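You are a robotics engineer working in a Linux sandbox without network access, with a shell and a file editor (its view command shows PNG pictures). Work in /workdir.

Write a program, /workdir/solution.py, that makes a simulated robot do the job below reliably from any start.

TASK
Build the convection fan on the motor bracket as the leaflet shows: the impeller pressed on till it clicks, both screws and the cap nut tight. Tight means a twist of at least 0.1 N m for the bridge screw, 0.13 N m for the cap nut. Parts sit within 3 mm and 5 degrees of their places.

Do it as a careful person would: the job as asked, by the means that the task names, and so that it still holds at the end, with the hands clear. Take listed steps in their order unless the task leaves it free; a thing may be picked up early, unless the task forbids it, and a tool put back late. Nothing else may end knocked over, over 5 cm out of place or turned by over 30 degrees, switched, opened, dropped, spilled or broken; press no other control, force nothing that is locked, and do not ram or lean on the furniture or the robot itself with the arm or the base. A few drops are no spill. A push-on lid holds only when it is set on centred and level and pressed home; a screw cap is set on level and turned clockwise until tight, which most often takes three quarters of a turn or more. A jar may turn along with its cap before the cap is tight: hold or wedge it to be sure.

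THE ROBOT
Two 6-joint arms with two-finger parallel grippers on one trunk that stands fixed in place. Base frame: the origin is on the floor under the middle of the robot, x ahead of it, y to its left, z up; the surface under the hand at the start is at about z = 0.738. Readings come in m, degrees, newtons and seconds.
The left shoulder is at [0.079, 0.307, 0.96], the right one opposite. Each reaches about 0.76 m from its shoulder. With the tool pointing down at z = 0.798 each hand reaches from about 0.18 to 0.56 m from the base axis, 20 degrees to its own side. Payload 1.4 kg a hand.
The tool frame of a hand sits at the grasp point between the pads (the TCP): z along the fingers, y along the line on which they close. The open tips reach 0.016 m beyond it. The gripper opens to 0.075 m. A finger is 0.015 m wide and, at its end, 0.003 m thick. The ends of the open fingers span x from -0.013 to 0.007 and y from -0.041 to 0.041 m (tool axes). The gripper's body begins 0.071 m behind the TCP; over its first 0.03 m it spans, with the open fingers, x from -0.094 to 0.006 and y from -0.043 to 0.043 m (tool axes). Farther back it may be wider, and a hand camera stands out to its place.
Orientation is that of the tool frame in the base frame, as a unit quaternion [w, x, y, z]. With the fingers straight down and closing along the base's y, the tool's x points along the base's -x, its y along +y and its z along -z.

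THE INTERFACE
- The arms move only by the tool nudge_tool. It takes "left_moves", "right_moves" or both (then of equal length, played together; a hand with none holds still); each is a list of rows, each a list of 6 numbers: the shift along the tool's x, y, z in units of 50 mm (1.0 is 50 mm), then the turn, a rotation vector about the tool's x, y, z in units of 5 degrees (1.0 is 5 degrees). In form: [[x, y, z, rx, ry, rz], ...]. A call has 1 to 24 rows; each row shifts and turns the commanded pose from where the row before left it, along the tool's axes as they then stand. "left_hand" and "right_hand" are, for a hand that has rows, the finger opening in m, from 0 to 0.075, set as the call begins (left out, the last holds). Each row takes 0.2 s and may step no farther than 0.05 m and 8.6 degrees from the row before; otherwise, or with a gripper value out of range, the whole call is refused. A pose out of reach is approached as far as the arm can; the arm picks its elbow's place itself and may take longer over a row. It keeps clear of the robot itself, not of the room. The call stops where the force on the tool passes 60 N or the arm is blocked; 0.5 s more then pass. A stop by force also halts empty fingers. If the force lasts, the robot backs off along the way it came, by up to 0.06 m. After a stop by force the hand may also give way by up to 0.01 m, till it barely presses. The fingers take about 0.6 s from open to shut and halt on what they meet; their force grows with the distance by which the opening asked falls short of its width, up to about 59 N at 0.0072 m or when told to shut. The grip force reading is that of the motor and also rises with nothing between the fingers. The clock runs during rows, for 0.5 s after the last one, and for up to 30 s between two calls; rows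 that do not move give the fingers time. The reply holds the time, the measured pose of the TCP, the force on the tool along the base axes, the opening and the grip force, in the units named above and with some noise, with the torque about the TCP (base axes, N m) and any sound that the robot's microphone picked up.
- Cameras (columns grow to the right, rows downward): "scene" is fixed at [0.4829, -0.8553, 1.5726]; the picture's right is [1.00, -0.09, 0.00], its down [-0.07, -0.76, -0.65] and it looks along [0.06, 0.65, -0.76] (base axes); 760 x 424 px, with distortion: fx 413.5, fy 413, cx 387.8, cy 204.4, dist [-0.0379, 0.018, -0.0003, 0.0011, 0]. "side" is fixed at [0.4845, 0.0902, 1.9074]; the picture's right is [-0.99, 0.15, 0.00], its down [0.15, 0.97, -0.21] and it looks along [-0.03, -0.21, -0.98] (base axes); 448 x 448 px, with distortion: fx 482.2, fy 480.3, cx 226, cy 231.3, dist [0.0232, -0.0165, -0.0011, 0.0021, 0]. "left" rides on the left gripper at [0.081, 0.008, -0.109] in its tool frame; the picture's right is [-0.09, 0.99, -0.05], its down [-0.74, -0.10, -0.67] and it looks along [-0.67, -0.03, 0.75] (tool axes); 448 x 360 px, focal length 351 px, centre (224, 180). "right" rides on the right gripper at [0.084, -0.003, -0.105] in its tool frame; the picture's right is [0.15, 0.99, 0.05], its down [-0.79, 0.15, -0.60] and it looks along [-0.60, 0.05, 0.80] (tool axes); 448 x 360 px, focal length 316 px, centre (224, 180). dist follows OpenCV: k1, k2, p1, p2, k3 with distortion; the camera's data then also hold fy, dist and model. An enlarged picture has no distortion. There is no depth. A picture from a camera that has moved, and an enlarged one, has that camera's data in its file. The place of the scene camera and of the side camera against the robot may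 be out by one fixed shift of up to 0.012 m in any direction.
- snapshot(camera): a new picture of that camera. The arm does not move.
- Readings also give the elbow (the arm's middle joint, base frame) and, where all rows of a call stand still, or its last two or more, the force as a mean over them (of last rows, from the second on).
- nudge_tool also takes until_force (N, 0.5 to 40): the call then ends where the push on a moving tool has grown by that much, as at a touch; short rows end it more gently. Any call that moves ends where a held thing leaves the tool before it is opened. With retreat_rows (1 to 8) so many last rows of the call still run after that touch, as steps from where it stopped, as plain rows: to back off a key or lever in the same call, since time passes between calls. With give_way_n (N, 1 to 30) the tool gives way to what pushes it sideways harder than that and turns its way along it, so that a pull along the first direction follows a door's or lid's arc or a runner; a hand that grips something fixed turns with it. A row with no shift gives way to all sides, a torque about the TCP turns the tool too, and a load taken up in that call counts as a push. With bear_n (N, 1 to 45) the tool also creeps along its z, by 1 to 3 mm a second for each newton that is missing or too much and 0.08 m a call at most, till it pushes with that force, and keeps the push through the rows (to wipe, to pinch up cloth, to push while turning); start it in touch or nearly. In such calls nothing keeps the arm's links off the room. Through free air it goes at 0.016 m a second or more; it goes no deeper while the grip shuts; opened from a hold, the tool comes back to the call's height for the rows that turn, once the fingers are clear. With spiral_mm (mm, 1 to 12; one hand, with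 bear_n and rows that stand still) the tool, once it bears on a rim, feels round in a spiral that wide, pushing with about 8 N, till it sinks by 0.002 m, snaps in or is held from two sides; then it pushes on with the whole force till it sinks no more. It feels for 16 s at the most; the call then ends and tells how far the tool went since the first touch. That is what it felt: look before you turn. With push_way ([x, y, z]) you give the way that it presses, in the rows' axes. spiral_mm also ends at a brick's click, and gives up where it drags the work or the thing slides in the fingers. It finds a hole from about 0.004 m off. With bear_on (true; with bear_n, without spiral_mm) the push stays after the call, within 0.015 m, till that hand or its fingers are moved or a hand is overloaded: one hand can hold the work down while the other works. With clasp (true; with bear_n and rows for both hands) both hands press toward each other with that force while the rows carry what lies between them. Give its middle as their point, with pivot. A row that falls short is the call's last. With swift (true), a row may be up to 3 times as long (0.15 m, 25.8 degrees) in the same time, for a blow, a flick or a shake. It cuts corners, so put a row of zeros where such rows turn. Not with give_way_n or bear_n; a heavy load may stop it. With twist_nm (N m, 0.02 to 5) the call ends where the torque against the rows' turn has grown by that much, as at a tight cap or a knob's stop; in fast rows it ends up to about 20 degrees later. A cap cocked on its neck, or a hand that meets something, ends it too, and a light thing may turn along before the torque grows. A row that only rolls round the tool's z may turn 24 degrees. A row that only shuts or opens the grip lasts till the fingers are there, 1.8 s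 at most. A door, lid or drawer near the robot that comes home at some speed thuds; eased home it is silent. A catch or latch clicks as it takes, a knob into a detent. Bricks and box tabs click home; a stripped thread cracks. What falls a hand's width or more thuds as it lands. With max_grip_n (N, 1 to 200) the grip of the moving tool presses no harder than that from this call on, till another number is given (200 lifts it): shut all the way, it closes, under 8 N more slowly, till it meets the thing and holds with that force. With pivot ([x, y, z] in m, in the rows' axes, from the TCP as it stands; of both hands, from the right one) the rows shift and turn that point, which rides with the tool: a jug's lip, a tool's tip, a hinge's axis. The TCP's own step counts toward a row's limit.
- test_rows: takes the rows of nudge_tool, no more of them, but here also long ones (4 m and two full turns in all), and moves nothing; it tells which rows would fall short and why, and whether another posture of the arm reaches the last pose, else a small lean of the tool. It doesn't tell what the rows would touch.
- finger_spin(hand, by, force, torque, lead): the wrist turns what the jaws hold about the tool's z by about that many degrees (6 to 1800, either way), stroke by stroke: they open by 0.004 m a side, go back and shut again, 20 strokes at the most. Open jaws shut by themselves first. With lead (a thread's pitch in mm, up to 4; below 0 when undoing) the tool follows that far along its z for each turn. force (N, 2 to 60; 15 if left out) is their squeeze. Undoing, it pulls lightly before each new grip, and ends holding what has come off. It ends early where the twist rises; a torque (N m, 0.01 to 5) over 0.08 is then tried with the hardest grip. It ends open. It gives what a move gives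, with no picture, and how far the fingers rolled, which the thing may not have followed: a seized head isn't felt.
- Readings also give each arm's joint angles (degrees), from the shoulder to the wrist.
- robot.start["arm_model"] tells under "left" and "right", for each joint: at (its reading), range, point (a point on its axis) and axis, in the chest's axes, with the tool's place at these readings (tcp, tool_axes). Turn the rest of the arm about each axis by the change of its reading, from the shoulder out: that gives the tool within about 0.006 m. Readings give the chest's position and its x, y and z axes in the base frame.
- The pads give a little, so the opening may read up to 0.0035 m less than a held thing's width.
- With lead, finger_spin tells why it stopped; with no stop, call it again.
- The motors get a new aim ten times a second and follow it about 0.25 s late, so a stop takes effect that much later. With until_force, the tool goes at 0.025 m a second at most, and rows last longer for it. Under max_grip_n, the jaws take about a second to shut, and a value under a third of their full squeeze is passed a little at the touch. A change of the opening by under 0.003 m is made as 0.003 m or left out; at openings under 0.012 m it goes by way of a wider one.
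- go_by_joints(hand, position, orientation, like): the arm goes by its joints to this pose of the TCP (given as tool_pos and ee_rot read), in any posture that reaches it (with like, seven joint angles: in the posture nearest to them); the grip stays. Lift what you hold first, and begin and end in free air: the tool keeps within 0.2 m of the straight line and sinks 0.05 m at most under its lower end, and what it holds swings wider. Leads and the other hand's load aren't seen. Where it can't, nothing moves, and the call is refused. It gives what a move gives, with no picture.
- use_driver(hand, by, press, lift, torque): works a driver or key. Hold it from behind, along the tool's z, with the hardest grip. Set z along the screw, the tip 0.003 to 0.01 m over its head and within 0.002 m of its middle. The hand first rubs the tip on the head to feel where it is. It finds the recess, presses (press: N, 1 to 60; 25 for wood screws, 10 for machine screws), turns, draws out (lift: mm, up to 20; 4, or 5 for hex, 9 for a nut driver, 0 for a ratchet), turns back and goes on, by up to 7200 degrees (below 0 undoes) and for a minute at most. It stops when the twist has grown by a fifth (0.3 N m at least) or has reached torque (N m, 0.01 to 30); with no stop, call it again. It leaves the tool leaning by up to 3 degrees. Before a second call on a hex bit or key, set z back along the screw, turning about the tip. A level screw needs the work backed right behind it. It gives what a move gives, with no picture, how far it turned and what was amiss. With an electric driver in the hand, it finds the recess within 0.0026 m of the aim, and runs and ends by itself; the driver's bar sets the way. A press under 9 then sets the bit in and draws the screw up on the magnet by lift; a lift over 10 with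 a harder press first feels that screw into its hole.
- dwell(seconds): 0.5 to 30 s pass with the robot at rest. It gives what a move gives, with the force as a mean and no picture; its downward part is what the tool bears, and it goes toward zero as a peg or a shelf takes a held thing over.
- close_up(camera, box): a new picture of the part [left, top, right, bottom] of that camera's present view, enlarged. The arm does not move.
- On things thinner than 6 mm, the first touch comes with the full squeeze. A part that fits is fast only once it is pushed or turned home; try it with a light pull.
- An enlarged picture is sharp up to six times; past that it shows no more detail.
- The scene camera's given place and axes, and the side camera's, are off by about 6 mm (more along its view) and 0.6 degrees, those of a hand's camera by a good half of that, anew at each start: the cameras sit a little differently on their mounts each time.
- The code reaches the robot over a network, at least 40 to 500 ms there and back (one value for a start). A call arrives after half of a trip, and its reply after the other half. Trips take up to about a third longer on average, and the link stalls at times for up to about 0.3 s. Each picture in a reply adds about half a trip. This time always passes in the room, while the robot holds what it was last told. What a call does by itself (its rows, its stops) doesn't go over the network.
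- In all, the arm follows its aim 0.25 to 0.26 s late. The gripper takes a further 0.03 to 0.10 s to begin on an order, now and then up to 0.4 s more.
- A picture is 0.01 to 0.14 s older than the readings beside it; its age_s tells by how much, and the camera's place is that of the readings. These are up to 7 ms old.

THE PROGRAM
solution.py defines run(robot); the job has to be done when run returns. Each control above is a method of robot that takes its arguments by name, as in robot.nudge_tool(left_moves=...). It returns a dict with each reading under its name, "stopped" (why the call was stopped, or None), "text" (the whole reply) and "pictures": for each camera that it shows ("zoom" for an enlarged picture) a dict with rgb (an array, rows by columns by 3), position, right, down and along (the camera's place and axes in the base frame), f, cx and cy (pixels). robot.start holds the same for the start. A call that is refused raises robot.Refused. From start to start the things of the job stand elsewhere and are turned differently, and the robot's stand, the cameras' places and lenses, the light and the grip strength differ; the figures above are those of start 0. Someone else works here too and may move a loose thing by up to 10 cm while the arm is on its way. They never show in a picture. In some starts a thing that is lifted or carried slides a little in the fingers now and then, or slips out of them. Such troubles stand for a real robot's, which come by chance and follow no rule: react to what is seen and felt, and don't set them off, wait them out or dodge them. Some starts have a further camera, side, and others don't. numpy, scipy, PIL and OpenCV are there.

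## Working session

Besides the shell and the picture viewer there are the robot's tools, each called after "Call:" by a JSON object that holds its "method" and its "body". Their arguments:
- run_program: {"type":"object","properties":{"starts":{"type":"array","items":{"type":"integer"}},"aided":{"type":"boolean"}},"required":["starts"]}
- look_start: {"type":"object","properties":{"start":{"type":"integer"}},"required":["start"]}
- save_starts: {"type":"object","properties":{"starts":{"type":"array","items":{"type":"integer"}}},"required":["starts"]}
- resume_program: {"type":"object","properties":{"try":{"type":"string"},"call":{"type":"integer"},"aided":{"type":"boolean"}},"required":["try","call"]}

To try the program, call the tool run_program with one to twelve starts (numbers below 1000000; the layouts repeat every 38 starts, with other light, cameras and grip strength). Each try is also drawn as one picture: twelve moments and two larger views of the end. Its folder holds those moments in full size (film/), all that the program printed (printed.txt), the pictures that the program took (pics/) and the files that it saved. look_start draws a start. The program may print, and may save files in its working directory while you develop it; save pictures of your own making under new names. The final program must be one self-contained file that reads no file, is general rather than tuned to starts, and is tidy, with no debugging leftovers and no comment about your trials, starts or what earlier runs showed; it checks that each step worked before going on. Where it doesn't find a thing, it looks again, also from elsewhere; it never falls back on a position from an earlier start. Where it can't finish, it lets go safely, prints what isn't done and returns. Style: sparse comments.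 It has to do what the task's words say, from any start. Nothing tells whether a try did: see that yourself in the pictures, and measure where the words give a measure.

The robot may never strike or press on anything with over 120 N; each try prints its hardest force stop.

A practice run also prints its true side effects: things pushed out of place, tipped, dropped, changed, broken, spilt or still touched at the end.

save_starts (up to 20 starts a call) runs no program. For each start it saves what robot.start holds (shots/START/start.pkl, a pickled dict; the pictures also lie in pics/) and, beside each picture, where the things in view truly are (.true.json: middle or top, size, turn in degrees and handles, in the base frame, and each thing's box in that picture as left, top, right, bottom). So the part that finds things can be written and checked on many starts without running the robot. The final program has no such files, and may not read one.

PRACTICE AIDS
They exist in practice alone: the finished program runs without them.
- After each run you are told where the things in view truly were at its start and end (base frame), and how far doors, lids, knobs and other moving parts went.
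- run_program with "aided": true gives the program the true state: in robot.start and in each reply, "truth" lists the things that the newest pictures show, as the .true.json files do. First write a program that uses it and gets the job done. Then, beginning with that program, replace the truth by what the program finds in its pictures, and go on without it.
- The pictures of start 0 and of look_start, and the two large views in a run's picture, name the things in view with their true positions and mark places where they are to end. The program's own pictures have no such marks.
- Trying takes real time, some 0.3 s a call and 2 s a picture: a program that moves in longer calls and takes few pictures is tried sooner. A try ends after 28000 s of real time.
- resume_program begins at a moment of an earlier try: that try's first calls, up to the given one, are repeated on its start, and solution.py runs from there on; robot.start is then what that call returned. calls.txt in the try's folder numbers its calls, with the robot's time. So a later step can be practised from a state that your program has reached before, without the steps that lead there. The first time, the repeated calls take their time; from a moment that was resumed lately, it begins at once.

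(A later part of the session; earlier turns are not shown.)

```bash
cd /workdir && cat src/j_skills.py
```

```text
# ---------------------------------------------------------------- handling

# For threaded parts: their height when tight, and the height of the fingertips that turn them.
THREADS = {'screw': (51.8 * MM, 64.6 * MM), 'nut': (116 * MM, 119 * MM)}
TURN = 2 * np.pi
SHUT, ROLLS = 3 * MM, np.array([-90, 0, 90]) * DEG


class Lost(Trouble):
    """A thing is not where it was thought to be."""

    def __init__(self, thing):
        super().__init__(f'the {thing.kind} is not where it should be')
        self.thing = thing


class Seat:
    """Where a part belongs on the bracket, and the rim of the other part at which it is threaded on."""

    def __init__(self, kind, x, z, guide, rim, top):
        self.kind, self.guide, self.done = kind, guide, False
        self.place, self.rim, self.top = np.array([x, 0, z]) * MM, np.array([x, 0, rim]) * MM, top * MM
        self.clear()

    def clear(self):
        self.part, self.tries, self.rounds, self.turned, self.felt = None, 0, 0, 0.0, False

    def target(self, site):
        turns = {'stator': TURNS[:1], 'bridge': TURNS[::12]}.get(self.kind, TURNS)
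        return Target([site @ yawed(turn, self.place) for turn in turns], self.top + 0.015 - self.place[2],
                      {'screw': 60, 'rotor': 32, 'nut': 12, 'impeller': 10}.get(self.kind, 25) * DEG,
                      {'screw': 3, 'nut': 0, 'impeller': 0, 'bridge': 0}.get(self.kind, 12) * MM)


def leaflet():
    on_shaft = ('rotor', 118.7, 126.7)
    return [*(Seat('long spacer', x, 7, 'bracket', 58, 58) for x in (-26, 26)),
            Seat('rotor', 0, 8, 'bracket', 18, 50), Seat('stator', 0, 23, 'bracket', 58, 126.7),
            *(Seat('short spacer', x, 43, 'bracket', 58, 58) for x in (-26, 26)),
            Seat('bush', 0, 43, *on_shaft), Seat('bridge', 0, 55, *on_shaft),
            *(Seat('screw', x, 57.5, 'bridge', 9, 64) for x in (-26, 26)),
            Seat('disc', 0, 73, *on_shaft), Seat('collar', 0, 85, *on_shaft), Seat('impeller', 0, 97, *on_shaft),
            Seat('washer', 0, 112, *on_shaft), Seat('nut', 0, 121, *on_shaft)]


def poke(arm, point, askew, tilt, roll):
    """The tool's pose with its shut fingertips resting on a point."""
    T = pose(point, hand_axes(bearing(point - arm.base) + askew, tilt) @ rot(UP * roll)) @ pose(-TIP)
    return pose(UP * (point[2] - tips(T, SHUT))) @ T


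class Hands(Bench):
    """Takes things, carries them and sets them down."""

    def travel(self, arm, T, opening=None):
        if not arm.partner.busy:
            self.park(arm.partner)
        arm.parked = False
        self.move(arm, T, opening)

    def move(self, arm, T, opening=None):
        """Goes to T by a free way. The fingers are set at once, or on arrival if they have no room here."""
        space, goal = Space(self, arm), np.clip(arm.joints(T), LOWEST + DEG, HIGHEST - DEG)
        if opening and min(space.hand_room(arm.pose(), width) for width in np.linspace(arm.width, opening, 7)) > 8 * MM:
            arm.follow(space.route(goal, max(arm.width, opening)), opening)
        else:
            arm.follow(space.route(goal, arm.width))
            if opening:
                arm.grip(opening)

    def park(self, arm):
        if not arm.parked:
            self.move(arm, pose(arm.base + [0.2, -0.22 * arm.mirror, 0.04], hand_axes(-0.8 * arm.mirror, 10 * DEG)))
            arm.parked = True

    def withdraw(self, arm, least=0.03, margin=0.0):
        """Rises straight up until nothing stands between the fingers or in the held part, nor within a margin of them."""
        low = arm.held.points() if arm.held else apply(arm.pose(), [TIP])
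        points = Space(self, arm).points
        near = cKDTree(low[:, :2]).query(points[:, :2])[0] < (5 * MM if arm.held else arm.width / 2) + margin
        height = max(least, points[near, 2].max(initial=0) + 0.015 - low[:, 2].min())
        goal = arm.pose()[2, 3] + min(height, 0.13)
        for tolerance in (MM, 7 * MM, 7 * MM):
            if goal - arm.pose()[2, 3] > tolerance:
                arm.rise(goal - arm.pose()[2, 3], (5 if arm.held else 8) * MM)
        arm.busy = False

    def look(self, arm, thing, doubt=None, turn=0, least=0.0):
        """Measures a thing, and its neighbours, with the arm's camera."""
        margin = 0 if doubt is None else 2.4 * doubt[0, 0] ** 0.5
        view = self.zoom(arm.side, thing.place(thing.middle), thing.size + 0.008 + margin)
        faint = thing.parent is not self.top and thing.pose()[2, 2] < 0.5
        found = self.measure(view, thing, doubt, max(least, 0.33 - 0.09 * faint if thing.kind == 'screw' else 0.45), turn)
        if found:
            self.measure_others(view, thing.place(), thing.size + 0.02, thing)
        return found

    def peer(self, point):
        """Brings a free hand's camera close over a point, from a side that it has not looked from yet. Gives that arm."""
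        options, arms = [], [arm for arm in self.arms if not (arm.held or arm.partner.held or arm.busy)]
        for arm, tilt, roll, lean, distance in itertools.product(
                arms, (-0.3, 0, 0.25, 0.5, 0.75), (-1.6, -0.8, 0, 0.8, 1.6), (-0.45, 0, 0.45), (0.13, 0.2)):
            axes = hand_axes(bearing(point - arm.base), tilt, lean) @ rot(UP * roll)
            T = pose(point, axes) @ pose([0.4 * (distance - 0.05), 0, -distance])
            eye = apply(T, arm.mount[:3, 3])
            cost = (0.3 * awkwardness(arm.joints(T)) + 2 * angle_between(eye - point, UP) ** 2 + 5 * distance + 0.5 * arm.parked
                    + sum(3 * np.exp(-(norm(eye - other) / 0.08) ** 2) for other in self.eyes[-4:]))
            options.append((cost, arm, T, eye))
        spaces = {arm: Space(self, arm) for arm in arms}
        free = (option for option in sorted(options, key=lambda option: option[0])
                if option[0] < np.inf and spaces[option[1]].room(option[1].joints(option[2]), 0.075) > 0.02)
        for _, arm, T, eye in itertools.islice(free, 4):
            self.eyes.append(eye)
            with suppress(Blocked):
                self.travel(arm, T, 0.075)
                return arm
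        return None

    def vantages(self, arm, point):
        """Arms to look at a point with: the given one where it stands, then from two more places."""
        return filter(None, itertools.chain([arm], map(self.peer, [point] * 2)))

    def examine(self, arm, thing, shift=6):
        """Makes sure of a loose thing that may have shifted by some millimetres."""
        doubt = thing.doubt(deviations(shift, 0, 0, 6), pivot=thing.middle)
        if not any(self.look(eye, thing, doubt, np.pi) for eye in self.vantages(arm, thing.place(thing.middle))):
            raise Lost(thing)

    def measure_others(self, view, point, radius, done, guide=None, arm=None):
        """Measures what stands round a point, and gives what was seen. A guide is sought farther afield."""
        near = [thing for thing in self.things if thing is not done and norm(thing.points() - point, axis=1).min() < radius]
        return [thing for thing in sorted(near, key=lambda thing: -thing.size) if self.measure(
            view, thing, thing.doubt(deviations(0.8, 0.3, 0.2, 1.5)) if thing is guide else None, 0.5, astray=arm)]

    def pick(self, hold):
        arm, thing = hold.arm, hold.thing

        def aim(distance):
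            return pose(hold.back * distance) @ thing.pose() @ hold.grip
        say('PICK', thing.kind, thing.place() / MM, arm.side, 'tilt', hold.tilt / DEG, 'room', hold.room / MM, 'cost', hold.cost, hold.style, 'q', arm.joints(hold.tool) / DEG)
        space, wide = Space(self, arm), min(hold.width + 0.026, 0.075)
        distance = max((0.045, 0.065, 0.09, 0.12), key=lambda d: (
            slack(arm.joints(aim(d))) > 0, min(space.hand_room(aim(d), wide), 0.012) + 6 * MM * hold.in_sight(d)))
        hidden = not hold.in_sight(distance)
        if hidden:
            self.examine(None, thing)
        self.travel(arm, aim(distance), wide)
        seen = self.look(arm, thing, thing.doubt(deviations(6, 0, 0, 6), pivot=thing.middle), np.pi)
        if not (seen or hidden):
            self.failed.append(hold.tool)
            raise Lost(thing)
        planned, hold = hold, Hold(Space(self, arm, [thing]), thing, thing.pose(), hold.style, bearing(aim(0)[:3, 1]), hold.tilt)
        if hold.check() > planned.cost + 1.5 or norm(untwist(inv(planned.tool) @ hold.tool) / deviations(12, 12, 12, 12)) > 1:
            raise Trouble(f'the {thing.kind} has moved')
        if space.hand_room(aim(distance), hold.opening) > 6 * MM:
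            distance = min(distance, np.ptp(thing.points()[:, 2]) + 6 * MM)
        self.failed.append(hold.tool)
        arm.relax()
        arm.go(aim(distance), opening=hold.opening)
        if not self.look(arm, thing, thing.doubt(deviations(1.5 if seen else 3, 0.5, 0, 1))) and hold.in_sight(distance):
            raise Trouble(f'the {thing.kind} cannot be made out between the fingers')
        if hold.room < 5 * MM:
            arm.trim(PAD, apply(aim(distance), PAD), max(0.25 * hold.room, 0.5 * MM), tries=4)
        start = arm.pose()
        arm.follow(arm.line(start, pose(apply(aim(0), PAD) - apply(start, PAD)) @ start, 4 * MM))
        arm.trim(PAD, apply(aim(0), PAD), 1.2 * MM, tries=3)
        say('pick miss', (arm.pose() - aim(0))[:3] @ [*PAD, 1] / MM)
        arm.grip(0, 4)
        say('width', arm.width / MM, arm.reply[arm.side + '_grasp_force'], tr(thing.kind))
        if not -4 * MM < arm.width - hold.width < 3 * MM:
            arm.grip(hold.opening)
            raise Trouble(f'the grip on the {thing.kind} missed')
        self.failed.clear()
        self.attach(hold)
        self.withdraw(arm)

    def attach(self, hold):
        """The jaws have centred and squared the thing."""
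        arm, thing = hold.arm, hold.thing
        T = inv(arm.pose()) @ thing.pose()
        spot, across = apply(T, hold.spot), np.array([0, 1.0, 0])
        axis, axes = hold.style.axis, T[:3, :3] @ rot(UP * hold.style.turn)
        width = across - axes[:, 2] * axes[1, 2] if axis is None else axes[:, axis] * np.sign(axes[1, axis])
        squared = np.eye(3) if hold.blind else swing(width, across)
        thing.fix(arm, arm.pose() @ pose(spot * [1, 0, 1], squared) @ pose(-spot) @ T)
        thing.loosen(thing.doubt(np.array([1 * MM, 0.4 * MM, 0.8 * MM, 0.5 * DEG, DEG, 0.5 * DEG]), arm.pose()[:3, :3], hold.spot))
        arm.held, arm.hold = thing, hold
        arm.drag.carry(thing.weight)

    def check_held(self, arm, view):
        thing, errors = arm.held, np.array([3 * MM, 0.2 * MM, 3 * MM, 0.3 * DEG, 6 * DEG, 0.3 * DEG])
        before, slip = thing.local(), thing.doubt(errors, arm.pose()[:3, :3], arm.hold.spot)
        if thing.kind in (*SPINNING, 'bracket'):
            slip += thing.doubt(deviations(0, 0, 0, 4), pivot=arm.hold.spot)
        thing.loosen(slip / 2500)
        least, turn = 0.33 if thing.kind in ('screw', 'bracket') else 0.4, np.pi * (thing.kind in ('impeller', 'nut'))
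        if not arm.holding() or not any(self.measure(view, thing, slip * k, least, turn) for k in (1, 6)):
            raise Lost(thing)
        if angle_between(before[:3, 2], thing.local()[:3, 2]) > 6 * DEG or norm((before - thing.local())[:3, 3]) > 6 * MM:
            raise Trouble(f'the {thing.kind} has slid in the fingers')

    def release(self, arm):
        thing = arm.held
        thing.weight = max(arm.drag.x[arm.drag.weight][0], 0)
        arm.drag.carry(0)
        arm.send(arm.rows_to(arm.command(arm.q, push=1)) + [STILL])
        space, floor = Space(self, arm), tips(arm.pose(), arm.width) + 2 * MM
        thing.fix(self.top, thing.pose())
        arm.held, wide = None, min(arm.hold.width + 0.022, 0.075)
        arm.grip(arm.hold.width + RELEASE)
        if thing.kind != 'bracket' and min(space.hand_room(arm.pose(), wide - less, floor) for less in (0, 8 * MM)) > 5 * MM:
            arm.grip(wide, 0)
        self.withdraw(arm)

    def set_down(self, arm, T):
        thing = arm.held

        def over(height):
            return pose(UP * height) @ T @ inv(thing.local())
        say('SET DOWN', thing.kind, T[:3, 3] / MM, T[2, 2], 'q', arm.joints(over(0)) / DEG)
        self.travel(arm, over(0.025))
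        if not arm.hold.blind:
            self.check_held(arm, self.zoom(arm.side, thing.place(thing.middle), thing.size + 0.012))
        arm.relax()
        gap = max(0, self.level() - tips(over(0), arm.width))
        arm.go(over(gap + 6 * MM), 5 * MM)
        for depth in (2 * MM, 5 * MM, 8 * MM):
            arm.go(over(gap - depth), 2 * MM, free=False)
            say('lower', (thing.place() - T[:3, 3]) / MM, arm.reply[arm.side + '_contact_force'], tr(thing.kind))
            if thing.place()[2] - T[2, 3] > gap - depth + 2 * MM:
                break
        self.release(arm)
        thing.fix(self.top, pose((thing.place() - T[:3, 3]) * [1, 1, 0]) @ T)
        thing.loosen(thing.doubt(deviations(2, 0.1, 0.1, 3), pivot=thing.middle))
        self.examine(arm, thing)

    def draw(self, thing):
        """Slides a part that no hand can take toward a handier place, with fingertips behind or on it. Tells if it could."""
        spaces, points = {arm: Space(self, arm, [thing]) for arm in self.arms}, thing.points()
        others = cKDTree(Space(self, self.arms[0], [thing] + [rest for rest in self.things if (
            rest.kind, thing.kind) == ('rest', 'washer')]).points[:, :2])
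        offsets = points - thing.place(thing.middle)
        rise = offsets[norm(offsets[:, :2], axis=1) < 0.012, 2].max()

        def at(arm, slant, contact, shift=0.0):
            return pose(shift + np.zeros(3)) @ poke(arm, thing.place(thing.middle) + UP * rise + contact, *slant)

        def room(shift):
            return min(others.query((points + shift)[:, :2])[0].min(), self.inland(thing.place(thing.middle) + shift))

        def strokes(way, tilt):
            gap, depth = (3 + 7 * np.tan(abs(tilt))) * MM, min(8 * MM, np.ptp(points[:, 2]) - 2 * MM)
            return [(0 * way, way * 0.035), (-way * ((-offsets @ way).max() + gap) - UP * depth, way * (0.035 + gap))]

        def cost(way):
            arm, slant, contact, shift = way
            return (40 * abs(norm((thing.place() + shift - arm.base)[:2]) - 0.38) + 30 * max(0.04 - room(shift), 0) + slant[1] ** 2
                    + sum(spaces[arm].cost(at(*way[:3], end), 0, 8 * MM) for end in (0, shift, UP * 0.03)) - 6 * contact.any())
        slants = itertools.product(np.arange(-60, 61, 10) * DEG, [*TILTS, 60 * DEG], np.arange(-90, 91, 30) * DEG)
        stances = sorted(itertools.product(self.arms, slants),
                         key=lambda stance: spaces[stance[0]].cost(at(*stance, 0), 0, 8 * MM) + stance[1][1] ** 2)[:50]
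        ways = [(arm, slant, *stroke) for way in [rot(UP * turn)[0] for turn in TURNS]
                if min(room(way * k * 9 * MM) for k in (1, 2, 3, 4)) >= min(room(0 * way), 4 * MM)
                for arm, slant in stances for stroke in strokes(way, slant[1])]
        best = min(ways, key=cost, default=None)
< truncated lines 267-427 >
...ED else None
        arm.trim(arm.held.local()[:3, 3], point, tolerance, yaw, False)

    def thread(self, arm, seat, over):
        """Brings the held part over the seat's rim, and feels it on."""
        thing, guide, space = arm.held, self.mounted[seat.guide], Space(self, arm)

        def rim():
            return guide.place(seat.rim)

        def depth():
            return (rim() - thing.place())[2]
        heights = self.mounted['bracket'].place()[2] + seat.top - rim()[2] + np.array([0.015, 0.04, 0.06, 0.08])
        self.travel(arm, max((over(rim(), height) for height in heights), key=lambda T: (
            slack(arm.joints(T)) > 0, min(space.hand_room(T, arm.width), 9 * MM))))
        if not (self.inspect(arm, guide, rim()) or self.inspect(arm, guide, rim(), self.fixed) or arm.hold.tries > 1):
            raise Trouble('the fan is not in sight')
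        arm.relax()
        if thing.kind == 'screw':
            self.touch(arm, guide, seat.rim * [1.27, 1, 1], over)
        for attempt in range(7):
            way = arm.downward(thing.local()[:3, 3])[1]
            arm.follow(arm.line(over(rim(), -depth()), over(rim() - way * 4 * MM, 0), 4 * MM))
            if attempt % 2 == 0:
                self.inspect(arm, guide, rim(), self.fixed if attempt == 2 else ())
            offset = rot(UP * (2.4 * attempt + arm.hold.tries))[0] * 0.5 * MM * np.sqrt(attempt * arm.hold.tries)
            self.centre(arm, rim() + offset, over, 0.3 * MM if seat.guide == 'bracket' else 0.5 * MM)
            if all(self.peck(arm, rim(), deep * MM) for deep in ([4.5] if thing.kind in THREADS else [4.5, 8])):
                return
        raise Trouble(f'the {thing.kind} does not go on')

    def peck(self, arm, rim, deep):
        """Lowers the held part past a rim, and shakes it as long as that helps. Tells whether it went half way."""
        thing = arm.held

        def depth():
            return (rim - thing.place())[2]
        if depth() < deep / 2:
            down = arm.downward(thing.local()[:3, 3])[0] * (deep - depth())
            arm.follow([arm.q + down * share for share in (0.25, 0.5, 0.75, 1)], free=False)
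            say('peck', thing.kind, (thing.place() - rim) / MM, arm.reply[arm.side + '_contact_force'], rel(thing))
        before = -np.inf
        while before + 0.3 * MM < depth() < deep / 2:
            if norm((thing.place() - rim)[:2]) > 4.5 * MM:
                raise Trouble(f'the {thing.kind} is pushed aside')
            before = depth()
            self.wiggle(arm, arm.pose(), 5 * MM)
            say('wiggled', (thing.place() - rim) / MM, rel(thing))
        return depth() >= deep / 2

    def slide(self, arm, seat, over, short):
        """Lowers a threaded part to its seat, or `short` of it, and works it past snags. Gives the height left."""
        thing, snags = arm.held, 0
        near = (2 if thing.kind in (*KEYED, *THREADS, 'rotor') else 5) * MM

        def home():
            return self.mounted['bracket'].place(seat.place)

        def height():
            return (thing.place() - home())[2]
        while snags < 5 and (height() > short + 1.2 * MM or thing.kind == 'nut'):
            wanted = max(height() - (0.016 if height() + seat.place[2] > 0.09 else 0.01), short or -3 * MM)
            arm.follow(arm.line(over(home(), height()), over(home(), wanted), 4 * MM), free=False)
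            stuck = height()
            if stuck > max(wanted + 3 * MM, near):
                say('stuck', wanted / MM, (thing.place() - home()) / MM, arm.reply[arm.side + '_contact_force'], rel(thing))
                arm.follow([arm.joints(over(home(), stuck + 1.5 * MM))], free=False)
                if thing.kind == 'bridge' and stuck < 6 * MM:
                    self.inspect(arm, None, home())
                    self.centre(arm, home() + UP * stuck, over, 0.8 * MM)
                self.wiggle(arm, over(home(), stuck), 9 * MM)
                snags += 1
            elif wanted <= short:
                break
        say('slid', short / MM, (thing.place() - home()) / MM, arm.reply[arm.side + '_contact_force'], rel(thing))
        return height()

    def press(self, arm, seat, over):
        """Pushes the held part on, harder and harder, till it clicks."""
        home, arm.heard = self.mounted['bracket'].place(seat.place), ''
        for push in range(8, 63, 6):
            arm.send(arm.rows_to(arm.command(arm.joints(over(home, (arm.held.place() - home)[2])), push=push)) + [STILL])
            say('press', push, (arm.held.place() - home) / MM, arm.reply[arm.side + '_contact_force'], rel(arm.held))
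            if 'click' in arm.heard or 'snap' in arm.heard:
                return True
        return False

    def mount(self, arm, seat, goal, short):
        thing, bracket = arm.held, self.mounted['bracket']
        goal = inv(bracket.pose()) @ goal

        def over(point, height):
            return pose(point + UP * height, (bracket.pose() @ goal)[:3, :3]) @ inv(thing.local())
        say('MOUNT', thing.kind, arm.side, 'short', short / MM, 'q', arm.joints(over(bracket.place(seat.place), 0)) / DEG)
        self.thread(arm, seat, over)
        left = self.slide(arm, seat, over, short)
        if left > min(short + 2.5 * MM, 4.5 * MM) if thing.kind in THREADS else left > seat.top - seat.place[2] - 4 * MM:
            raise Trouble(f'the {thing.kind} does not go in far enough')
        if thing.kind == 'screw':  # off its post's middle it would topple
            arm.trim(thing.local()[:3, 3], bracket.place(seat.place + UP * min(short, left)), 0.6 * MM, tries=3)
            say('bedded', (thing.place() - bracket.place(seat.place)) / MM, rel(thing))
        clicked = thing.kind != 'impeller' or self.press(arm, seat, over)
        self.release(arm)
        self.assume(thing, seat.place, 0 if thing.kind in KEYED else yaw_of(goal), 2)
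        if seat.guide == 'rotor' or thing.kind == 'stator':
            self.mounted['rotor'].loosen(self.mounted['rotor'].doubt(deviations(0.05, 0, 0.5, 0)))
        seen = self.seated(arm, thing, seat.place[2] + (3 * MM if clicked else MM), 10)
        say('seated', seen, thing.local()[:3, 3] / MM, thing.local()[:2, 2] / DEG, rel(thing))
        if not seen:
            raise Trouble(f'the {thing.kind} is not home')
        self.assume(thing, seat.place, 0 if thing.kind in KEYED else yaw_of(thing.local()), 0.7)
        self.mounted[thing.kind], seat.part = thing, thing

    def assume(self, thing, place, yaw, height_error):
        bracket = self.mounted['bracket']
        thing.fix(bracket, bracket.pose() @ yawed(yaw, place))
        across, tilt = (0.2, 1.5) if thing.kind == 'rotor' else (0.5, 0.5)
        thing.loosen(thing.doubt(deviations(across, height_error, tilt, 0.7)))

    def seated(self, arm, thing, limit, height_error):
        """Whether a part on the fan is seen to lie no higher than the limit."""
        doubt, high = thing.doubt(deviations(0.3, height_error, 1, 6 if thing.kind == 'nut' else 2)), 0
        for eye in self.vantages(arm, thing.place(thing.middle)):
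            self.review(eye.side)
            if self.look(eye, thing, doubt, np.pi * (thing.kind in SPINNING)):
                high += 1
                if thing.local()[2, 3] < limit or high > 1:
                    break
        if not high:
            say('unseen', rel(thing))
            raise Lost(thing)
        return thing.local()[2, 3] < limit

    def review(self, camera, shift=3):
        """Measures the whole fan anew, in case it has shifted on the bench by some millimetres."""
        bracket = self.mounted['bracket']
        view = self.zoom(camera, bracket.place(UP * 0.04), 0.074 + 2 * shift * MM)
        seen = self.measure(view, bracket, bracket.doubt(deviations(shift, 0, 0, 3)), 0.5, 2 * (shift - 3) * DEG)
        for impeller in [thing for thing in self.things if thing.kind == 'impeller' and thing.parent is bracket and not seen]:
            bracket.loosen(bracket.doubt(deviations(shift / 2, 0, 0, 1)))  # the impeller hides the rest
            seen = self.measure(view, impeller, impeller.doubt(deviations(0.3, 0.5, 0.3, 4)), 0.5, np.pi)
        self.measure_others(view, bracket.place(), 0.13, bracket)
        return seen

    def sector(self, arm, thing, tool, width):
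        """The longest run of clockwise turns about a part through which the hand can take this pose."""
        space, axis = Space(self, arm, [thing]), thing.place()

        def free(turn):
            T = yawed(turn, axis) @ pose(-axis) @ tool
            q = arm.joints(T)
            return slack(q) > 2 * DEG and min(space.hand_room(T, width, apply(T, TIP)[2] + 4 * MM), space.link_room(q)) > 3 * MM
        turns = arm.joints(tool)[5] - np.arange(-112, 113, 8) * DEG
        return max((list(run) for good, run in itertools.groupby(turns, free) if good), key=len, default=[])

    def tighten(self, seat, helper):
        """Turns a screw or the nut until it is felt to be tight and is not seen to stand proud."""
        if seat.felt and (not self.proud(None, seat) or seat.rounds > 2):
            return
        arm = self.spin(seat, helper)
        if self.proud(arm, seat) is not False or not seat.felt and seat.rounds < 2:
            raise Trouble(f'the {seat.kind} is not tight yet')
        if not seat.felt:
            print(f'The {seat.kind} is down, but the fingers slip on it before the full twist is felt.')
        if arm.partner.busy:
            self.park(arm)
            self.withdraw(arm.partner, 0.05)

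    def proud(self, arm, seat):
        """Whether a threaded part stands higher than a tight one; None if it cannot be made out."""
        tight = THREADS[seat.kind][0]
        self.assume(seat.part, [seat.place[0], 0, tight], 0, 1.5)
        self.mounted['bridge'].loosen(self.mounted['bridge'].doubt(deviations(0.5, 0.3, 0.3, 1)))
        with suppress(Lost):
            down = self.seated(arm, seat.part, tight + 2.5 * MM, 4)
            say('tight', down, seat.felt, seat.part.local()[:3, 3] / MM, rel(seat.part))
            return not down
        return None

    def spin(self, seat, helper):
        """Turns a threaded part, while the other hand holds against it. Gives the arm that did it."""
        thing, bracket, (tight, level) = seat.part, self.mounted['bracket'], THREADS[seat.kind]
        opening, spot = (GRIPS[thing.kind][0].width + 9) * MM, np.array([seat.place[0], 0, level])

        def at(turn, lift=0.0):
            return plumb(bracket.place(spot + UP * lift), turn)
        seat.tries += 1
        if seat.kind == 'nut':
            self.wedge(helper)
        turns, arm = max(((self.sector(arm, thing, at(0), opening), arm) for arm in self.arms if not arm.busy),
                         key=lambda pair: len(pair[0]) - 4 * (pair[1] is helper))
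        if seat.kind == 'screw' and turns and seat.tries < 4:
            with suppress(Blocked):
                self.steady(arm.partner, [arm.surface(arm.joints(at(turn))) for turn in np.linspace(turns[0], turns[-1], 4)])
                turns = self.sector(arm, thing, at(0), opening)
        if len(turns) < 4:
            raise Trouble(f'there is no room to turn the {thing.kind}')
        spare = min(2 * (seat.tries - seat.rounds - (len(turns) < 20)), len(turns) // 4)
        turns, middle = turns[spare:len(turns) - spare], turns[len(turns) // 2]
        say('TIGHTEN', arm.side, turns[0] / DEG, turns[-1] / DEG)
        self.travel(arm, at(middle, 0.027), opening)
        if seat.turned:
            self.assume(thing, [seat.place[0], 0, np.interp(seat.turned, (0, 5 * TURN), (seat.place[2], tight))], 0, 1.5)
        self.review(arm.side)
        if not self.look(arm, thing, thing.doubt(deviations(0.3, 3, 1, 5)), np.pi) and seat.tries > 1 and not seat.felt:
            self.seated(None, thing, np.inf, 3)
            self.travel(arm, at(middle, 0.027), opening)
        arm.go(at(middle), 4 * MM)
        spinner = Spinner(arm, seat, bracket.place(spot), turns, opening)
        (spinner.drive_nut if seat.kind == 'nut' else spinner.drive_screw)()
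        seat.rounds += 1
        arm.grip(opening, 1)
        arm.rise(0.027, 5 * MM)
        return arm

    def steady(self, arm, swept):
        """Holds the bracket down by its plate, clear of the points that the other arm will sweep."""
        bracket, spaces = self.mounted['bracket'], {0: Space(self, arm, extra=swept), 0.04: Space(self, arm)}

        def at(spot, askew, tilt, roll, lift=0.0):
            return poke(arm, bracket.place([*spot, 7 * MM + lift]), askew, tilt, roll)

        def cost(way):
            return (way[2] - 40 * DEG) ** 2 + sum(spaces[h].cost(at(*way, h), self.level() + 9 * MM, 0.022) for h in spaces)
        spots = itertools.product(np.linspace(-0.067, 0.067, 4), (-0.044, 0.044))
        way = min(itertools.product(spots, np.linspace(-0.8, 0.8, 5), np.arange(30, 61, 10) * DEG, ROLLS), key=cost)
        say('STEADY', arm.side, way[0], np.array(way[1:]) / DEG, cost(way), arm.joints(at(*way)) / DEG)
        if cost(way) == np.inf:
            raise Blocked('the plate is out of reach')
        self.travel(arm, at(*way, 0.04), SHUT)
        self.review(arm.side)
        arm.relax()
        arm.go(at(*way), 5 * MM, free=False)
        arm.send([row for push in (2, 4, 6, 8) for row in arm.rows_to(arm.command(arm.joints(at(*way)), push=push))])
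        say('steady', apply(inv(bracket.pose()) @ arm.pose(), TIP) / MM, arm.reply[arm.side + '_contact_force'], tr('bracket'))
        arm.busy = True

    def wedge(self, arm):
        """Puts shut fingertips between two vanes of the impeller, so that the rotor cannot turn along."""
        impeller = self.mounted['impeller']
        space, toward = Space(self, arm, (impeller,)), bearing(arm.base - impeller.place())

        def at(gap, tilt, roll, lift=0.0):
            gap += wrap(yaw_of(impeller.pose()) + np.pi / 8 - gap, np.pi / 4)
            axes = hand_axes(np.pi + (gap + toward) / 2, tilt) @ rot(UP * roll)
            return pose(impeller.place() + rot(UP * gap) @ [0.049, 0, 0.01 + lift], axes) @ pose(-TIP)

        def cost(way):
            return 2 * (way[0] - toward) ** 2 + 9 * (way[1] - 65 * DEG) ** 2 + (way[2] > 0) + sum(
                awkwardness(q) + tightness(space.room(q, 0), 0.02) for q in (arm.joints(at(*way, h)) for h in (0, 0.05)))
        first = toward + wrap(yaw_of(impeller.pose()) + np.pi / 8 - toward, np.pi / 4)
        way = min(itertools.product(first + np.arange(-1, 2) * np.pi / 4, np.array([48, 55, 65, 75]) * DEG,
                                    np.array([-90, 90]) * DEG), key=cost)
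        say('WEDGE', np.array(way) / DEG, toward / DEG, cost(way))
        self.travel(arm, at(*way, 0.05), SHUT)
        arm.relax()
        for lift in (0.022, 0):
            if not any(self.look(arm, impeller, impeller.doubt(deviations(off, off, 0.3, 4)), np.pi) for off in (0.5, 3)):
                raise Trouble('the impeller cannot be made out')
            arm.go(at(*way, lift), 5 * MM)
        arm.busy = True
```

```bash
cd /workdir && sed -n 264,430p src/j_skills.py
```

```text
                if min(room(way * k * 9 * MM) for k in (1, 2, 3, 4)) >= min(room(0 * way), 4 * MM)
                for arm, slant in stances for stroke in strokes(way, slant[1])]
        best = min(ways, key=cost, default=None)
        if best is None or cost(best) == np.inf or rise > 0.02:
            return False
        arm, way, shift = best[0], best[:3], best[3]
        say('DRAW', thing.kind, arm.side, np.array(way[1]) / DEG, way[2] / MM, shift / MM, cost(best), tr(thing.kind))
        self.travel(arm, at(*way, UP * 0.03), SHUT)
        if not self.look(arm, thing, thing.doubt(deviations(6, 0, 0, 6), pivot=thing.middle), np.pi):
            self.examine(None, thing)
            self.travel(arm, at(*way, UP * 0.03), SHUT)
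        arm.relax()
        arm.go(at(*way, UP * 4 * MM), 5 * MM)
        arm.trim(TIP, apply(at(*way, UP * 4 * MM), TIP), MM, tries=3)
        arm.go(at(*way, -UP * MM), 2 * MM, free=False)
        say('draw', (apply(arm.pose(), TIP) - thing.place()) / MM, arm.reply[arm.side + '_contact_force'], tr(thing.kind))
        arm.go(at(*way, shift), 3 * MM, free=False, push=0.5 if way[2].any() else 2 + thing.weight)
        say('drawn', (apply(arm.pose(), TIP) - thing.place()) / MM, arm.reply[arm.side + '_contact_force'], tr(thing.kind))
        thing.fix(self.top, pose(0.6 * shift) @ thing.pose())
        thing.loosen(thing.doubt(deviations(6, 0.3, 0.1, 3), pivot=thing.middle))
        self.withdraw(arm)
        self.examine(arm, thing, 11)
        return True


def plumb(point, turn):
    """The tool's pose with the fingers straight down and their tips at a point."""
    return pose(point, hand_axes(turn)) @ pose(-TIP)


class Spinner:
    """Turns a screw or the nut with the fingers, stroke by stroke."""

    def __init__(self, arm, seat, spot, turns, opening):
        self.arm, self.seat, self.spot, self.turns, self.opening = arm, seat, spot, turns, opening
        self.shift, self.idle = np.zeros(3), [0.04] * 4

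    def route(self):
        return [self.arm.joints(plumb(self.spot + self.shift, turn)) for turn in self.turns]

    def twist(self):
        return self.arm.torque - np.mean(self.idle)

    def holding(self):
        """Whether the part is between the jaws. If so, it has drawn them toward its axis, and the strokes follow."""
        T, held = self.arm.pose(), self.arm.width > self.opening - 0.014
        pull = T[:2, 1] * (T[:2, 1] @ (apply(T, TIP) - self.spot - self.shift)[:2])
        self.shift[:2] = np.clip(self.shift[:2] + 0.5 * held * pull, -4 * MM, 4 * MM)
        return held

    def regrip(self, route):
        arm = self.arm
        if len(self.idle) % 4 == 0:
            arm.relax()
        arm.grip(self.opening, 1)
        arm.follow([q for q in route[:0:-1] if q[5] < arm.q[5]] + route[:1], rest=0, free=False)
        self.idle.append(-arm.torque)
        arm.trim(TIP, np.append((self.spot + self.shift)[:2], apply(arm.pose(), TIP)[2]), 1.3 * MM, lower=False, tries=2)
        arm.grip(0, 2)
        say('regrip', apply(inv(arm.pose()), self.spot + self.shift) / MM, self.shift / MM, round(arm.width / MM, 1), arm.reply[arm.side + '_grasp_force'])
        if not self.holding():
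            raise Trouble('the fingers find nothing to turn')

    def dragged(self):
        """Whether the twist has been enough to push the whole fan aside."""
        return norm((apply(self.arm.pose(), TIP) - self.spot - self.shift)[:2]) > 9 * MM

    def stroke(self, wary=False, **stop):
        """Turns once through the sector; if wary, bit by bit. Tells whether the twist has risen."""
        arm, start, route = self.arm, self.arm.q[5], self.route()
        for part in np.array_split(route, len(route) // 3 if wary else 1):
            risen = not arm.follow(list(part), rest=0, free=False, **stop) or self.twist() > 0.16 or self.dragged()
            if risen:
                break
        self.seat.turned += arm.q[5] - start
        say('stroke', not risen, round((arm.q[5] - start) / DEG), round(self.seat.turned / TURN, 2), (apply(arm.pose(), TIP) - self.spot) / MM, round(arm.width / MM, 1), arm.torque, rel(self.seat.part), tr('rotor')[:1] and tr('rotor')[0][1], tr('bracket'))
        return self.holding() and risen

    def drive_screw(self):
        """Turns until the twist has been ample for some strokes; the fingers may slip before it is felt."""
        seat, work = self.seat, 0
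        last = max(6.2 * TURN, seat.turned + TURN)
        while work < 0.33 and seat.turned < last and len(self.idle) < 80:
            self.regrip(self.route())
            before = seat.turned
            if self.stroke() and seat.turned < 3.3 * TURN and len(self.turns) > 9:
                self.turns = self.turns[:-1]  # so early, it is the hand that meets something
            work = max(work + (seat.turned - before) * (min(self.twist(), 0.19) - 0.06), 0) * (seat.turned > 4.7 * TURN)
            self.shift[2] = np.clip(self.shift[2] - 0.5 * (apply(self.arm.pose(), TIP) - self.spot)[2], -2 * MM, 2 * MM)
            seat.felt |= work > 0.08

    def drive_nut(self):
        """Turns until the twist stops the hand, and then tries in small steps whether the nut stands an ample twist."""
        seat, firm = self.seat, 0
        last = max(8 * TURN, seat.turned + 1.5 * TURN)
        while firm < 2 and seat.turned < last and len(self.idle) < 60:
            self.regrip(self.route())
            late = seat.turned > 3.5 * TURN
            if self.stroke(late, twist_nm=0.14 if late else 0.25):
                firm += 2 if late and self.dragged() else self.firmness()
        seat.felt |= firm > 0

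    def firmness(self):
        stops, twists = self.route()[max(len(self.turns) // 2 - 3, 0):][:7], []
        self.regrip(stops)
        for q in [q for pair in zip(stops, stops[1:]) for q in np.linspace(*pair, 3)[1:]]:
            self.arm.follow([q], free=False)
            twists.append(self.twist())
            say('prove', twists[-1], rel(self.seat.part), tr('rotor')[:1] and tr('rotor')[0][1], tr('impeller'))
            if twists[-1] > 0.21 or self.dragged():
                return 2
        return int(np.mean(twists[-4:]) > 0.12)


class Fitter(Hands):
    """Threads parts on to the fan, presses them home and turns them tight."""

    def __init__(self, robot):
        super().__init__(robot)
        self.mounted = {}

    def inspect(self, arm, guide, rim, cameras=()):
        """Measures the held part and what stands round the rim that it is to meet. Tells whether any of that was seen."""
        thing = arm.held
        middle = thing.place(thing.middle * [1, 1, min(1, 0.02 / thing.middle[2])])
        centre, radius = (middle + rim) / 2, norm(middle - rim) / 2 + min(thing.size, 0.06) + 4 * MM
        view = self.zoom(arm.side, centre, radius)
        self.check_held(arm, view)
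        seen = self.measure_others(view, rim, radius + 0.03, thing, guide, arm)
        for camera in cameras:
            view = self.zoom(camera, centre, radius)
            self.measure(view, thing, least=0.55)
            seen += self.measure_others(view, rim, radius + 0.03, thing)
        return bool(seen)

    def wiggle(self, arm, T, size):
        """Leans lightly downward and shakes the held part to and fro about the tool pose T."""
        q, rows = arm.joints(T), []
        down, keyed = arm.downward(PAD)[0], arm.held.kind in KEYED
        for k, (a, b) in enumerate([(1, 0), (0, 1), (1, 1), (1, -1)]):
            for side in (1, -1):
                way = np.array([0, 1, 0, a * side, b * side, keyed * side * (-1) ** (k // 2)])
                shift = way * [0, 0, 0, size / 0.24, size / 0.2, size / 0.3] + down * (2 + k) * MM
                rows += arm.rows_to(arm.command(q + shift, way)) + [STILL]
        arm.send(rows + arm.rows_to(arm.command(q)))

    def touch(self, arm, guide, spot, over):
        """Learns the held part's height by setting it down on a spot of the guide."""
        thing = arm.held

        def height():
            return (thing.place() - guide.place(spot))[2:]
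        arm.go(over(guide.place(spot), 5 * MM), 5 * MM)
        for depth in np.arange(2, 15, 3) * MM:
            arm.go(over(guide.place(spot), -depth), 2 * MM, free=False)
            say('touch', (thing.place() - guide.place(spot)) / MM, arm.reply[arm.side + '_contact_force'])
            if arm.reply[arm.side + '_contact_force'][2] > 2.2 or height() > 5.5 * MM - depth:
                self.belief.fade(arm.wobble[:3], 1, np.eye(3) * (height() / 2) ** 2)
                self.belief.learn(height, thing.slots() + guide.slots(), np.eye(1) / (0.3 * MM) ** 2)
                return arm.rise(4 * MM, 2 * MM)
        raise Trouble(f'the {guide.kind} is not felt under the {thing.kind}')

    def centre(self, arm, point, over, tolerance):
        yaw = bearing(over(point, 0)[:3, 1]) if arm.held.kind in KEYED else None
        arm.trim(arm.held.local()[:3, 3], point, tolerance, yaw, False)

    def thread(self, arm, seat, over):
```

```bash
cd /workdir && cat src/l_job.py
```

```text
# ---------------------------------------------------------------- the job

PLATE = np.array([0.08, 0.055])
DETOUR = {'rotor': 3.5, 'impeller': 2.5}


class Builder(Finder):
    """Goes through the leaflet, and finds a way on when a step goes wrong."""

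    def __init__(self, robot):
        super().__init__(robot)
        self.seats, self.site, self.builder, self.touched = leaflet(), None, None, False
        self.bad_sites, self.prepared, self.sought = [], set(), set()

    def loose(self, kind=None):
        seated = [seat.part for seat in self.seats]
        return [thing for thing in self.things
                if thing not in seated and thing.kind not in ('bracket', 'rest') and kind in (None, thing.kind)]

    def carrier(self):
        return next((arm for arm in self.arms if arm.held), None)

    def outlook(self, thing):
        """A plan for a part as the fan will stand when its turn comes."""
        turn = max(k for k, seat in enumerate(self.seats) if seat.kind == thing.kind)
        earlier = [('bracket', np.zeros(3))] + [(seat.kind, seat.place) for seat in self.seats[:turn] if seat.kind != thing.kind]
        gone = [other for other in self.things if other.kind in dict(earlier)]
        return Plan(self, thing, self.seats[turn].target(self.site), gone,
                    [apply(self.site, SKINS[kind] + place) for kind, place in earlier])

    def shift(self, thing, later, limit=np.inf, depth=0):
        """Moves a part to a handier place, or first what is in its way. Tells whether anything was moved."""
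        plan = Plan(self, thing, None)
        holds = plan.some_holds()
        least = holds[0].cost if holds else np.inf
        if limit > 7 and least > 5 and self.unblock(thing, depth):
            return True
        if (not holds or least > 6.5 and thing.size < 0.02) and depth == 0 and thing.parent is self.top and self.draw(thing):
            return True
        cost, hold, T = plan.halfway(holds, later, self.builder, limit)
        say('halfway', thing.kind, len(holds), cost, limit)
        if hold:
            self.pick(hold)
            self.set_down(hold.arm, T)
        return hold is not None

    def unblock(self, thing, depth=0):
        """Moves one of the parts away that leave the fingers no room at this one."""
        tree = cKDTree(thing.points())
        gaps = {other: tree.query(other.points())[0].min() for other in self.loose() if other is not thing}
        near = [other for other in sorted(gaps, key=gaps.get)[:4] if gaps[other] < 0.15 and depth < 2]
        for group in itertools.chain(*(itertools.combinations(near, n) for n in (1, 2))):
            holds = Plan(self, thing, None, group).some_holds()
            if holds and holds[0].cost < 4.5 and any(self.shift(other, self.outlook(other), depth=depth + 1) for other in group):
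                return True
        return False

    def put_aside(self, arm):
        thing, hold = arm.held, arm.hold
        plan = Plan(self, thing, None)
        hold.grip, hold.space, hold.cost = inv(thing.local()), plan.spaces[arm], 0
        T = self.site if thing.kind == 'bracket' else plan.halfway([hold], self.outlook(thing), self.builder)[2]
        if T is None:
            raise Trouble(f'there is no place to set the {thing.kind} down')
        self.set_down(arm, T)

    def sites(self, bracket):
        """Poses for the bracket at which one arm can build the fan and the other can help, the best first."""
        parts = [(thing, thing.points()[::1 + len(thing.skin) // 60, :2]) for thing in self.loose()]
        fixed = np.vstack([self.clutter] + [rest.points() for rest in self.known('rest')])
        low, tall = (cKDTree(np.vstack([fixed[fixed[:, 2] > self.level() + z, :2], [9, 9]])) for z in (0, 0.11))
        plate = np.array(list(itertools.product(*(np.linspace(-half, half, 9) for half in PLATE), [0])))

        def cost(T, arm, moved):
            place, floor = T[:2, 3], apply(T, plate)[:, :2]
            helper = norm(place - arm.partner.base[:2])
            total = ((max(abs(norm(place - arm.base[:2]) - 0.38) - 0.025, 0) / 0.014) ** 2 + (max(helper - 0.42, 0) / 0.13) ** 2
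                     + (wrap(yaw_of(T) - bearing(place - arm.base[:2]) - np.pi / 2, np.pi) / (18 * DEG)) ** 2
                     + 150 * max(0.17 - tall.query(place)[0], 0) + 100 * max(helper - 0.66, 0))
            if total > 9 or moved and (low.query(floor)[0].min() < 0.014 or self.inland(floor).min() < 6 * MM):
                return np.inf
            for thing, points in parts:
                total += 0.5 * DETOUR.get(thing.kind, 2) * (
                    (moved and (abs((points - place) @ T[:2, :2]) - PLATE).max(1).min() < 0.012)
                    or 0.5 * (helper > 0.44 and norm(points[0] - arm.base[:2]) > 0.6))
            return total + moved * (1.5 + 2 * norm(place - bracket.place()[:2]))
        options = [(bracket.pose(), arm, False) for arm in self.arms]
        for arm, radius, inward, askew in itertools.product(
                self.arms, np.arange(0.33, 0.44, 0.01), np.arange(0, 66, 1.5) * DEG, np.arange(-30, 31, 10) * DEG):
            heading = inward * arm.mirror
            place = (arm.base + rot(UP * heading)[:, 0] * radius)[:2]
            options.append((yawed(heading + np.pi / 2 + askew, [*place, self.level()]), arm, True))
        costs = [cost(*option) for option in options]
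        for k in np.argsort(costs):
            if costs[k] < np.inf and all(norm(options[k][0][:2, 3] - bad) > 0.025 for bad in self.bad_sites * options[k][2]):
                say('site', costs[k], costs[:2], options[k][0][:2, 3], yaw_of(options[k][0]) / DEG, options[k][1].side, options[k][2])
                yield options[k]

    def place_bracket(self):
        """One move toward having the bracket where the arms can work on it. Tells when it is there."""
        if self.carrier():
            return self.put_aside(self.carrier())
        if not self.known('bracket') and not self.search('bracket'):
            raise Trouble('the bracket is not to be found')
        bracket = self.mounted['bracket'] = self.known('bracket')[0]
        for self.site, self.builder, moved in itertools.islice(self.sites(bracket), 12):
            if not moved:
                self.examine(None, bracket)
                return True
            gaps = {thing: (abs(apply(inv(self.site), thing.points())[:, :2]) - PLATE).max(1).min() for thing in self.loose()}
            crowd = [thing for thing in gaps if gaps[thing] < 7 * MM]
            target = Target([self.site, self.site @ yawed(np.pi)])
            hold = Plan(self, bracket, target, crowd).direct(bracket.pose(), 9)[1]
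            if hold and not crowd:
                self.site = target.best(hold.space, hold.grip, hold.width)[1]
                self.pick(hold)
                return self.set_down(hold.arm, self.site)
            if hold and any(self.shift(thing, self.outlook(thing)) for thing in crowd):
                return False
            if not Plan(self, bracket, None).some_holds() and self.unblock(bracket):
                return False
            self.bad_sites.append(self.site[:2, 3])
        raise Trouble('the bracket cannot be brought within reach')

    def prepare(self):
        """Moves one part that the growing fan would put out of reach. Tells when there is none."""
        if self.carrier():
            return self.put_aside(self.carrier())
        for thing in [thing for thing in self.loose() if thing not in self.prepared]:
            later = self.outlook(thing)
            if thing.parent is not self.top and self.shift(thing, later):
                return False
            if later.direct(thing.pose(), 4)[1] is None:
                costs = [min([hold.cost for hold in plan.some_holds()], default=HOPELESS) for plan in (Plan(self, thing, None), later)]
                say('prepare', thing.kind, costs)
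                if costs[1] >= min(costs[0] + 1.5, HOPELESS) and self.shift(thing, later):
                    return False
            self.prepared.add(thing)
        return True

    def fill(self, seat):
        """One move toward having the part in its seat. Tells when it is there."""
        arm, self.site = self.carrier(), self.mounted['bracket'].pose()
        self.touched = bool(arm or seat.part)
        if arm:
            _, goal, short = seat.target(self.site).best(Space(self, arm), inv(arm.held.local()), arm.hold.width, 2)
            arm.hold.tries += 1
            if arm.held.kind != seat.kind or goal is None or arm.hold.blind or arm.hold.tries > 2 + (seat.kind != 'screw'):
                return self.put_aside(arm)
            self.mount(arm, seat, goal, short)
        elif not seat.part:
            if not self.loose(seat.kind) and not self.search(seat.kind):
                raise Trouble(f'the {seat.kind} is not to be found')
            plans = [Plan(self, thing, seat.target(self.site)) for thing in self.loose(seat.kind)]
            plans = [plan for plan in plans if plan.thing.parent is not self.top] or plans
            options = sorted(((*plan.direct(plan.thing.pose(), HOPELESS), plan) for plan in plans), key=lambda option: option[0])
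            cost, hold, _ = options[0]
            say('PLAN', seat.kind, cost)
            if not any(cost > 3 and self.shift(plan.thing, plan, cost - DETOUR.get(seat.kind, 2)) for _, _, plan in options):
                if hold is None:
                    self.examine(None, plans[0].thing)
                    raise Trouble(f'the {seat.kind} cannot be taken where it lies')
                self.pick(hold)
        else:
            if seat.kind in THREADS:
                self.tighten(seat, self.builder.partner)
            seat.done = True
        return seat.done

    def lose(self, thing):
        self.last_seen[thing.kind] = thing.place(thing.middle)
        self.things.remove(thing)
        self.sought.discard(thing.kind)
        for seat in self.seats:
            if seat.part is thing:
                seat.clear()

    def recover(self, trouble):
        """Takes stock after a trouble: what has left the fingers or its place has to be found anew."""
        lost, begun = getattr(trouble, 'thing', None), self.seats[0].part is not None
        for arm in self.arms:
            self.belief.fade(arm.offset, 1, np.eye(6) * (0.15 * DEG) ** 2)
            if arm.held:
                arm.read(self.robot.dwell(seconds=1.0))
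            if arm.holding() and arm.held is lost:
                arm.hold.blind, lost = True, None
            elif arm.held and not arm.holding():
                lost, arm.held = arm.held, None
                arm.drag.carry(0)
        if lost in self.things and not (begun and lost.kind == 'bracket'):
            self.lose(lost)
        for arm in sorted(self.arms, key=lambda arm: arm.busy):
            if not arm.parked:
                arm.relax()
                if arm.shut and not arm.held:
                    arm.grip(arm.width + 9 * MM)
                self.withdraw(arm, 0.05 * arm.busy, 0.03 * self.touched)
                if arm.partner.busy:
                    self.park(arm)
        if self.touched and not self.regain() and not self.carrier():
            raise Trouble('the fan cannot be made out')

    def gather(self):
        """Searches once for each part that has gone missing, so that the hands know what lies where."""
        for kind in [kind for kind in self.missing() if kind not in self.sought]:
            self.sought.add(kind)
            while self.missing()[kind] and self.search(kind, kind not in self.last_seen):
                pass

    def persist(self, move, *arguments):
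        """Repeats a move until it tells that its goal is reached."""
        troubles, pending = [], None
        for _ in range(30):
            try:
                CHECKPOINT(self, pending)
                if pending:
                    self.recover(pending)
                    pending = None
                if not self.carrier() and move != self.finish:
                    self.gather()
                if move(*arguments):
                    return
            except (Trouble, self.robot.Refused) as trouble:
                say('TROUBLE', trouble, tr(getattr(getattr(trouble, 'thing', None), 'kind', None)))
                pending = trouble
                troubles.append(str(trouble))
                if troubles.count(str(trouble)) > 5:
                    raise
        raise Trouble('too many moves were in vain')

    def build(self):
        if self.shore is None:
            self.survey()
        if not self.seats[0].part:
            self.persist(self.place_bracket)
            self.persist(self.prepare)
        for seat in self.seats:
            if not seat.done:
                self.persist(self.fill, seat)

    def finish(self):
        """Sets down what is still held and takes the hands away."""
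        if self.carrier():
            return self.put_aside(self.carrier())
        for arm in sorted(self.arms, key=lambda arm: arm.busy):
            self.park(arm)
        return True


def run(robot):
    builder = Builder(robot)
    try:
        builder.build()
    except (Trouble, robot.Refused) as trouble:
        print(f'Stopped: {trouble}. Not done:', ', '.join(seat.kind for seat in builder.seats if not seat.done))
    try:
        builder.persist(builder.finish)
    except (Trouble, robot.Refused) as trouble:
        print(f'The hands could not be taken clear: {trouble}')
```

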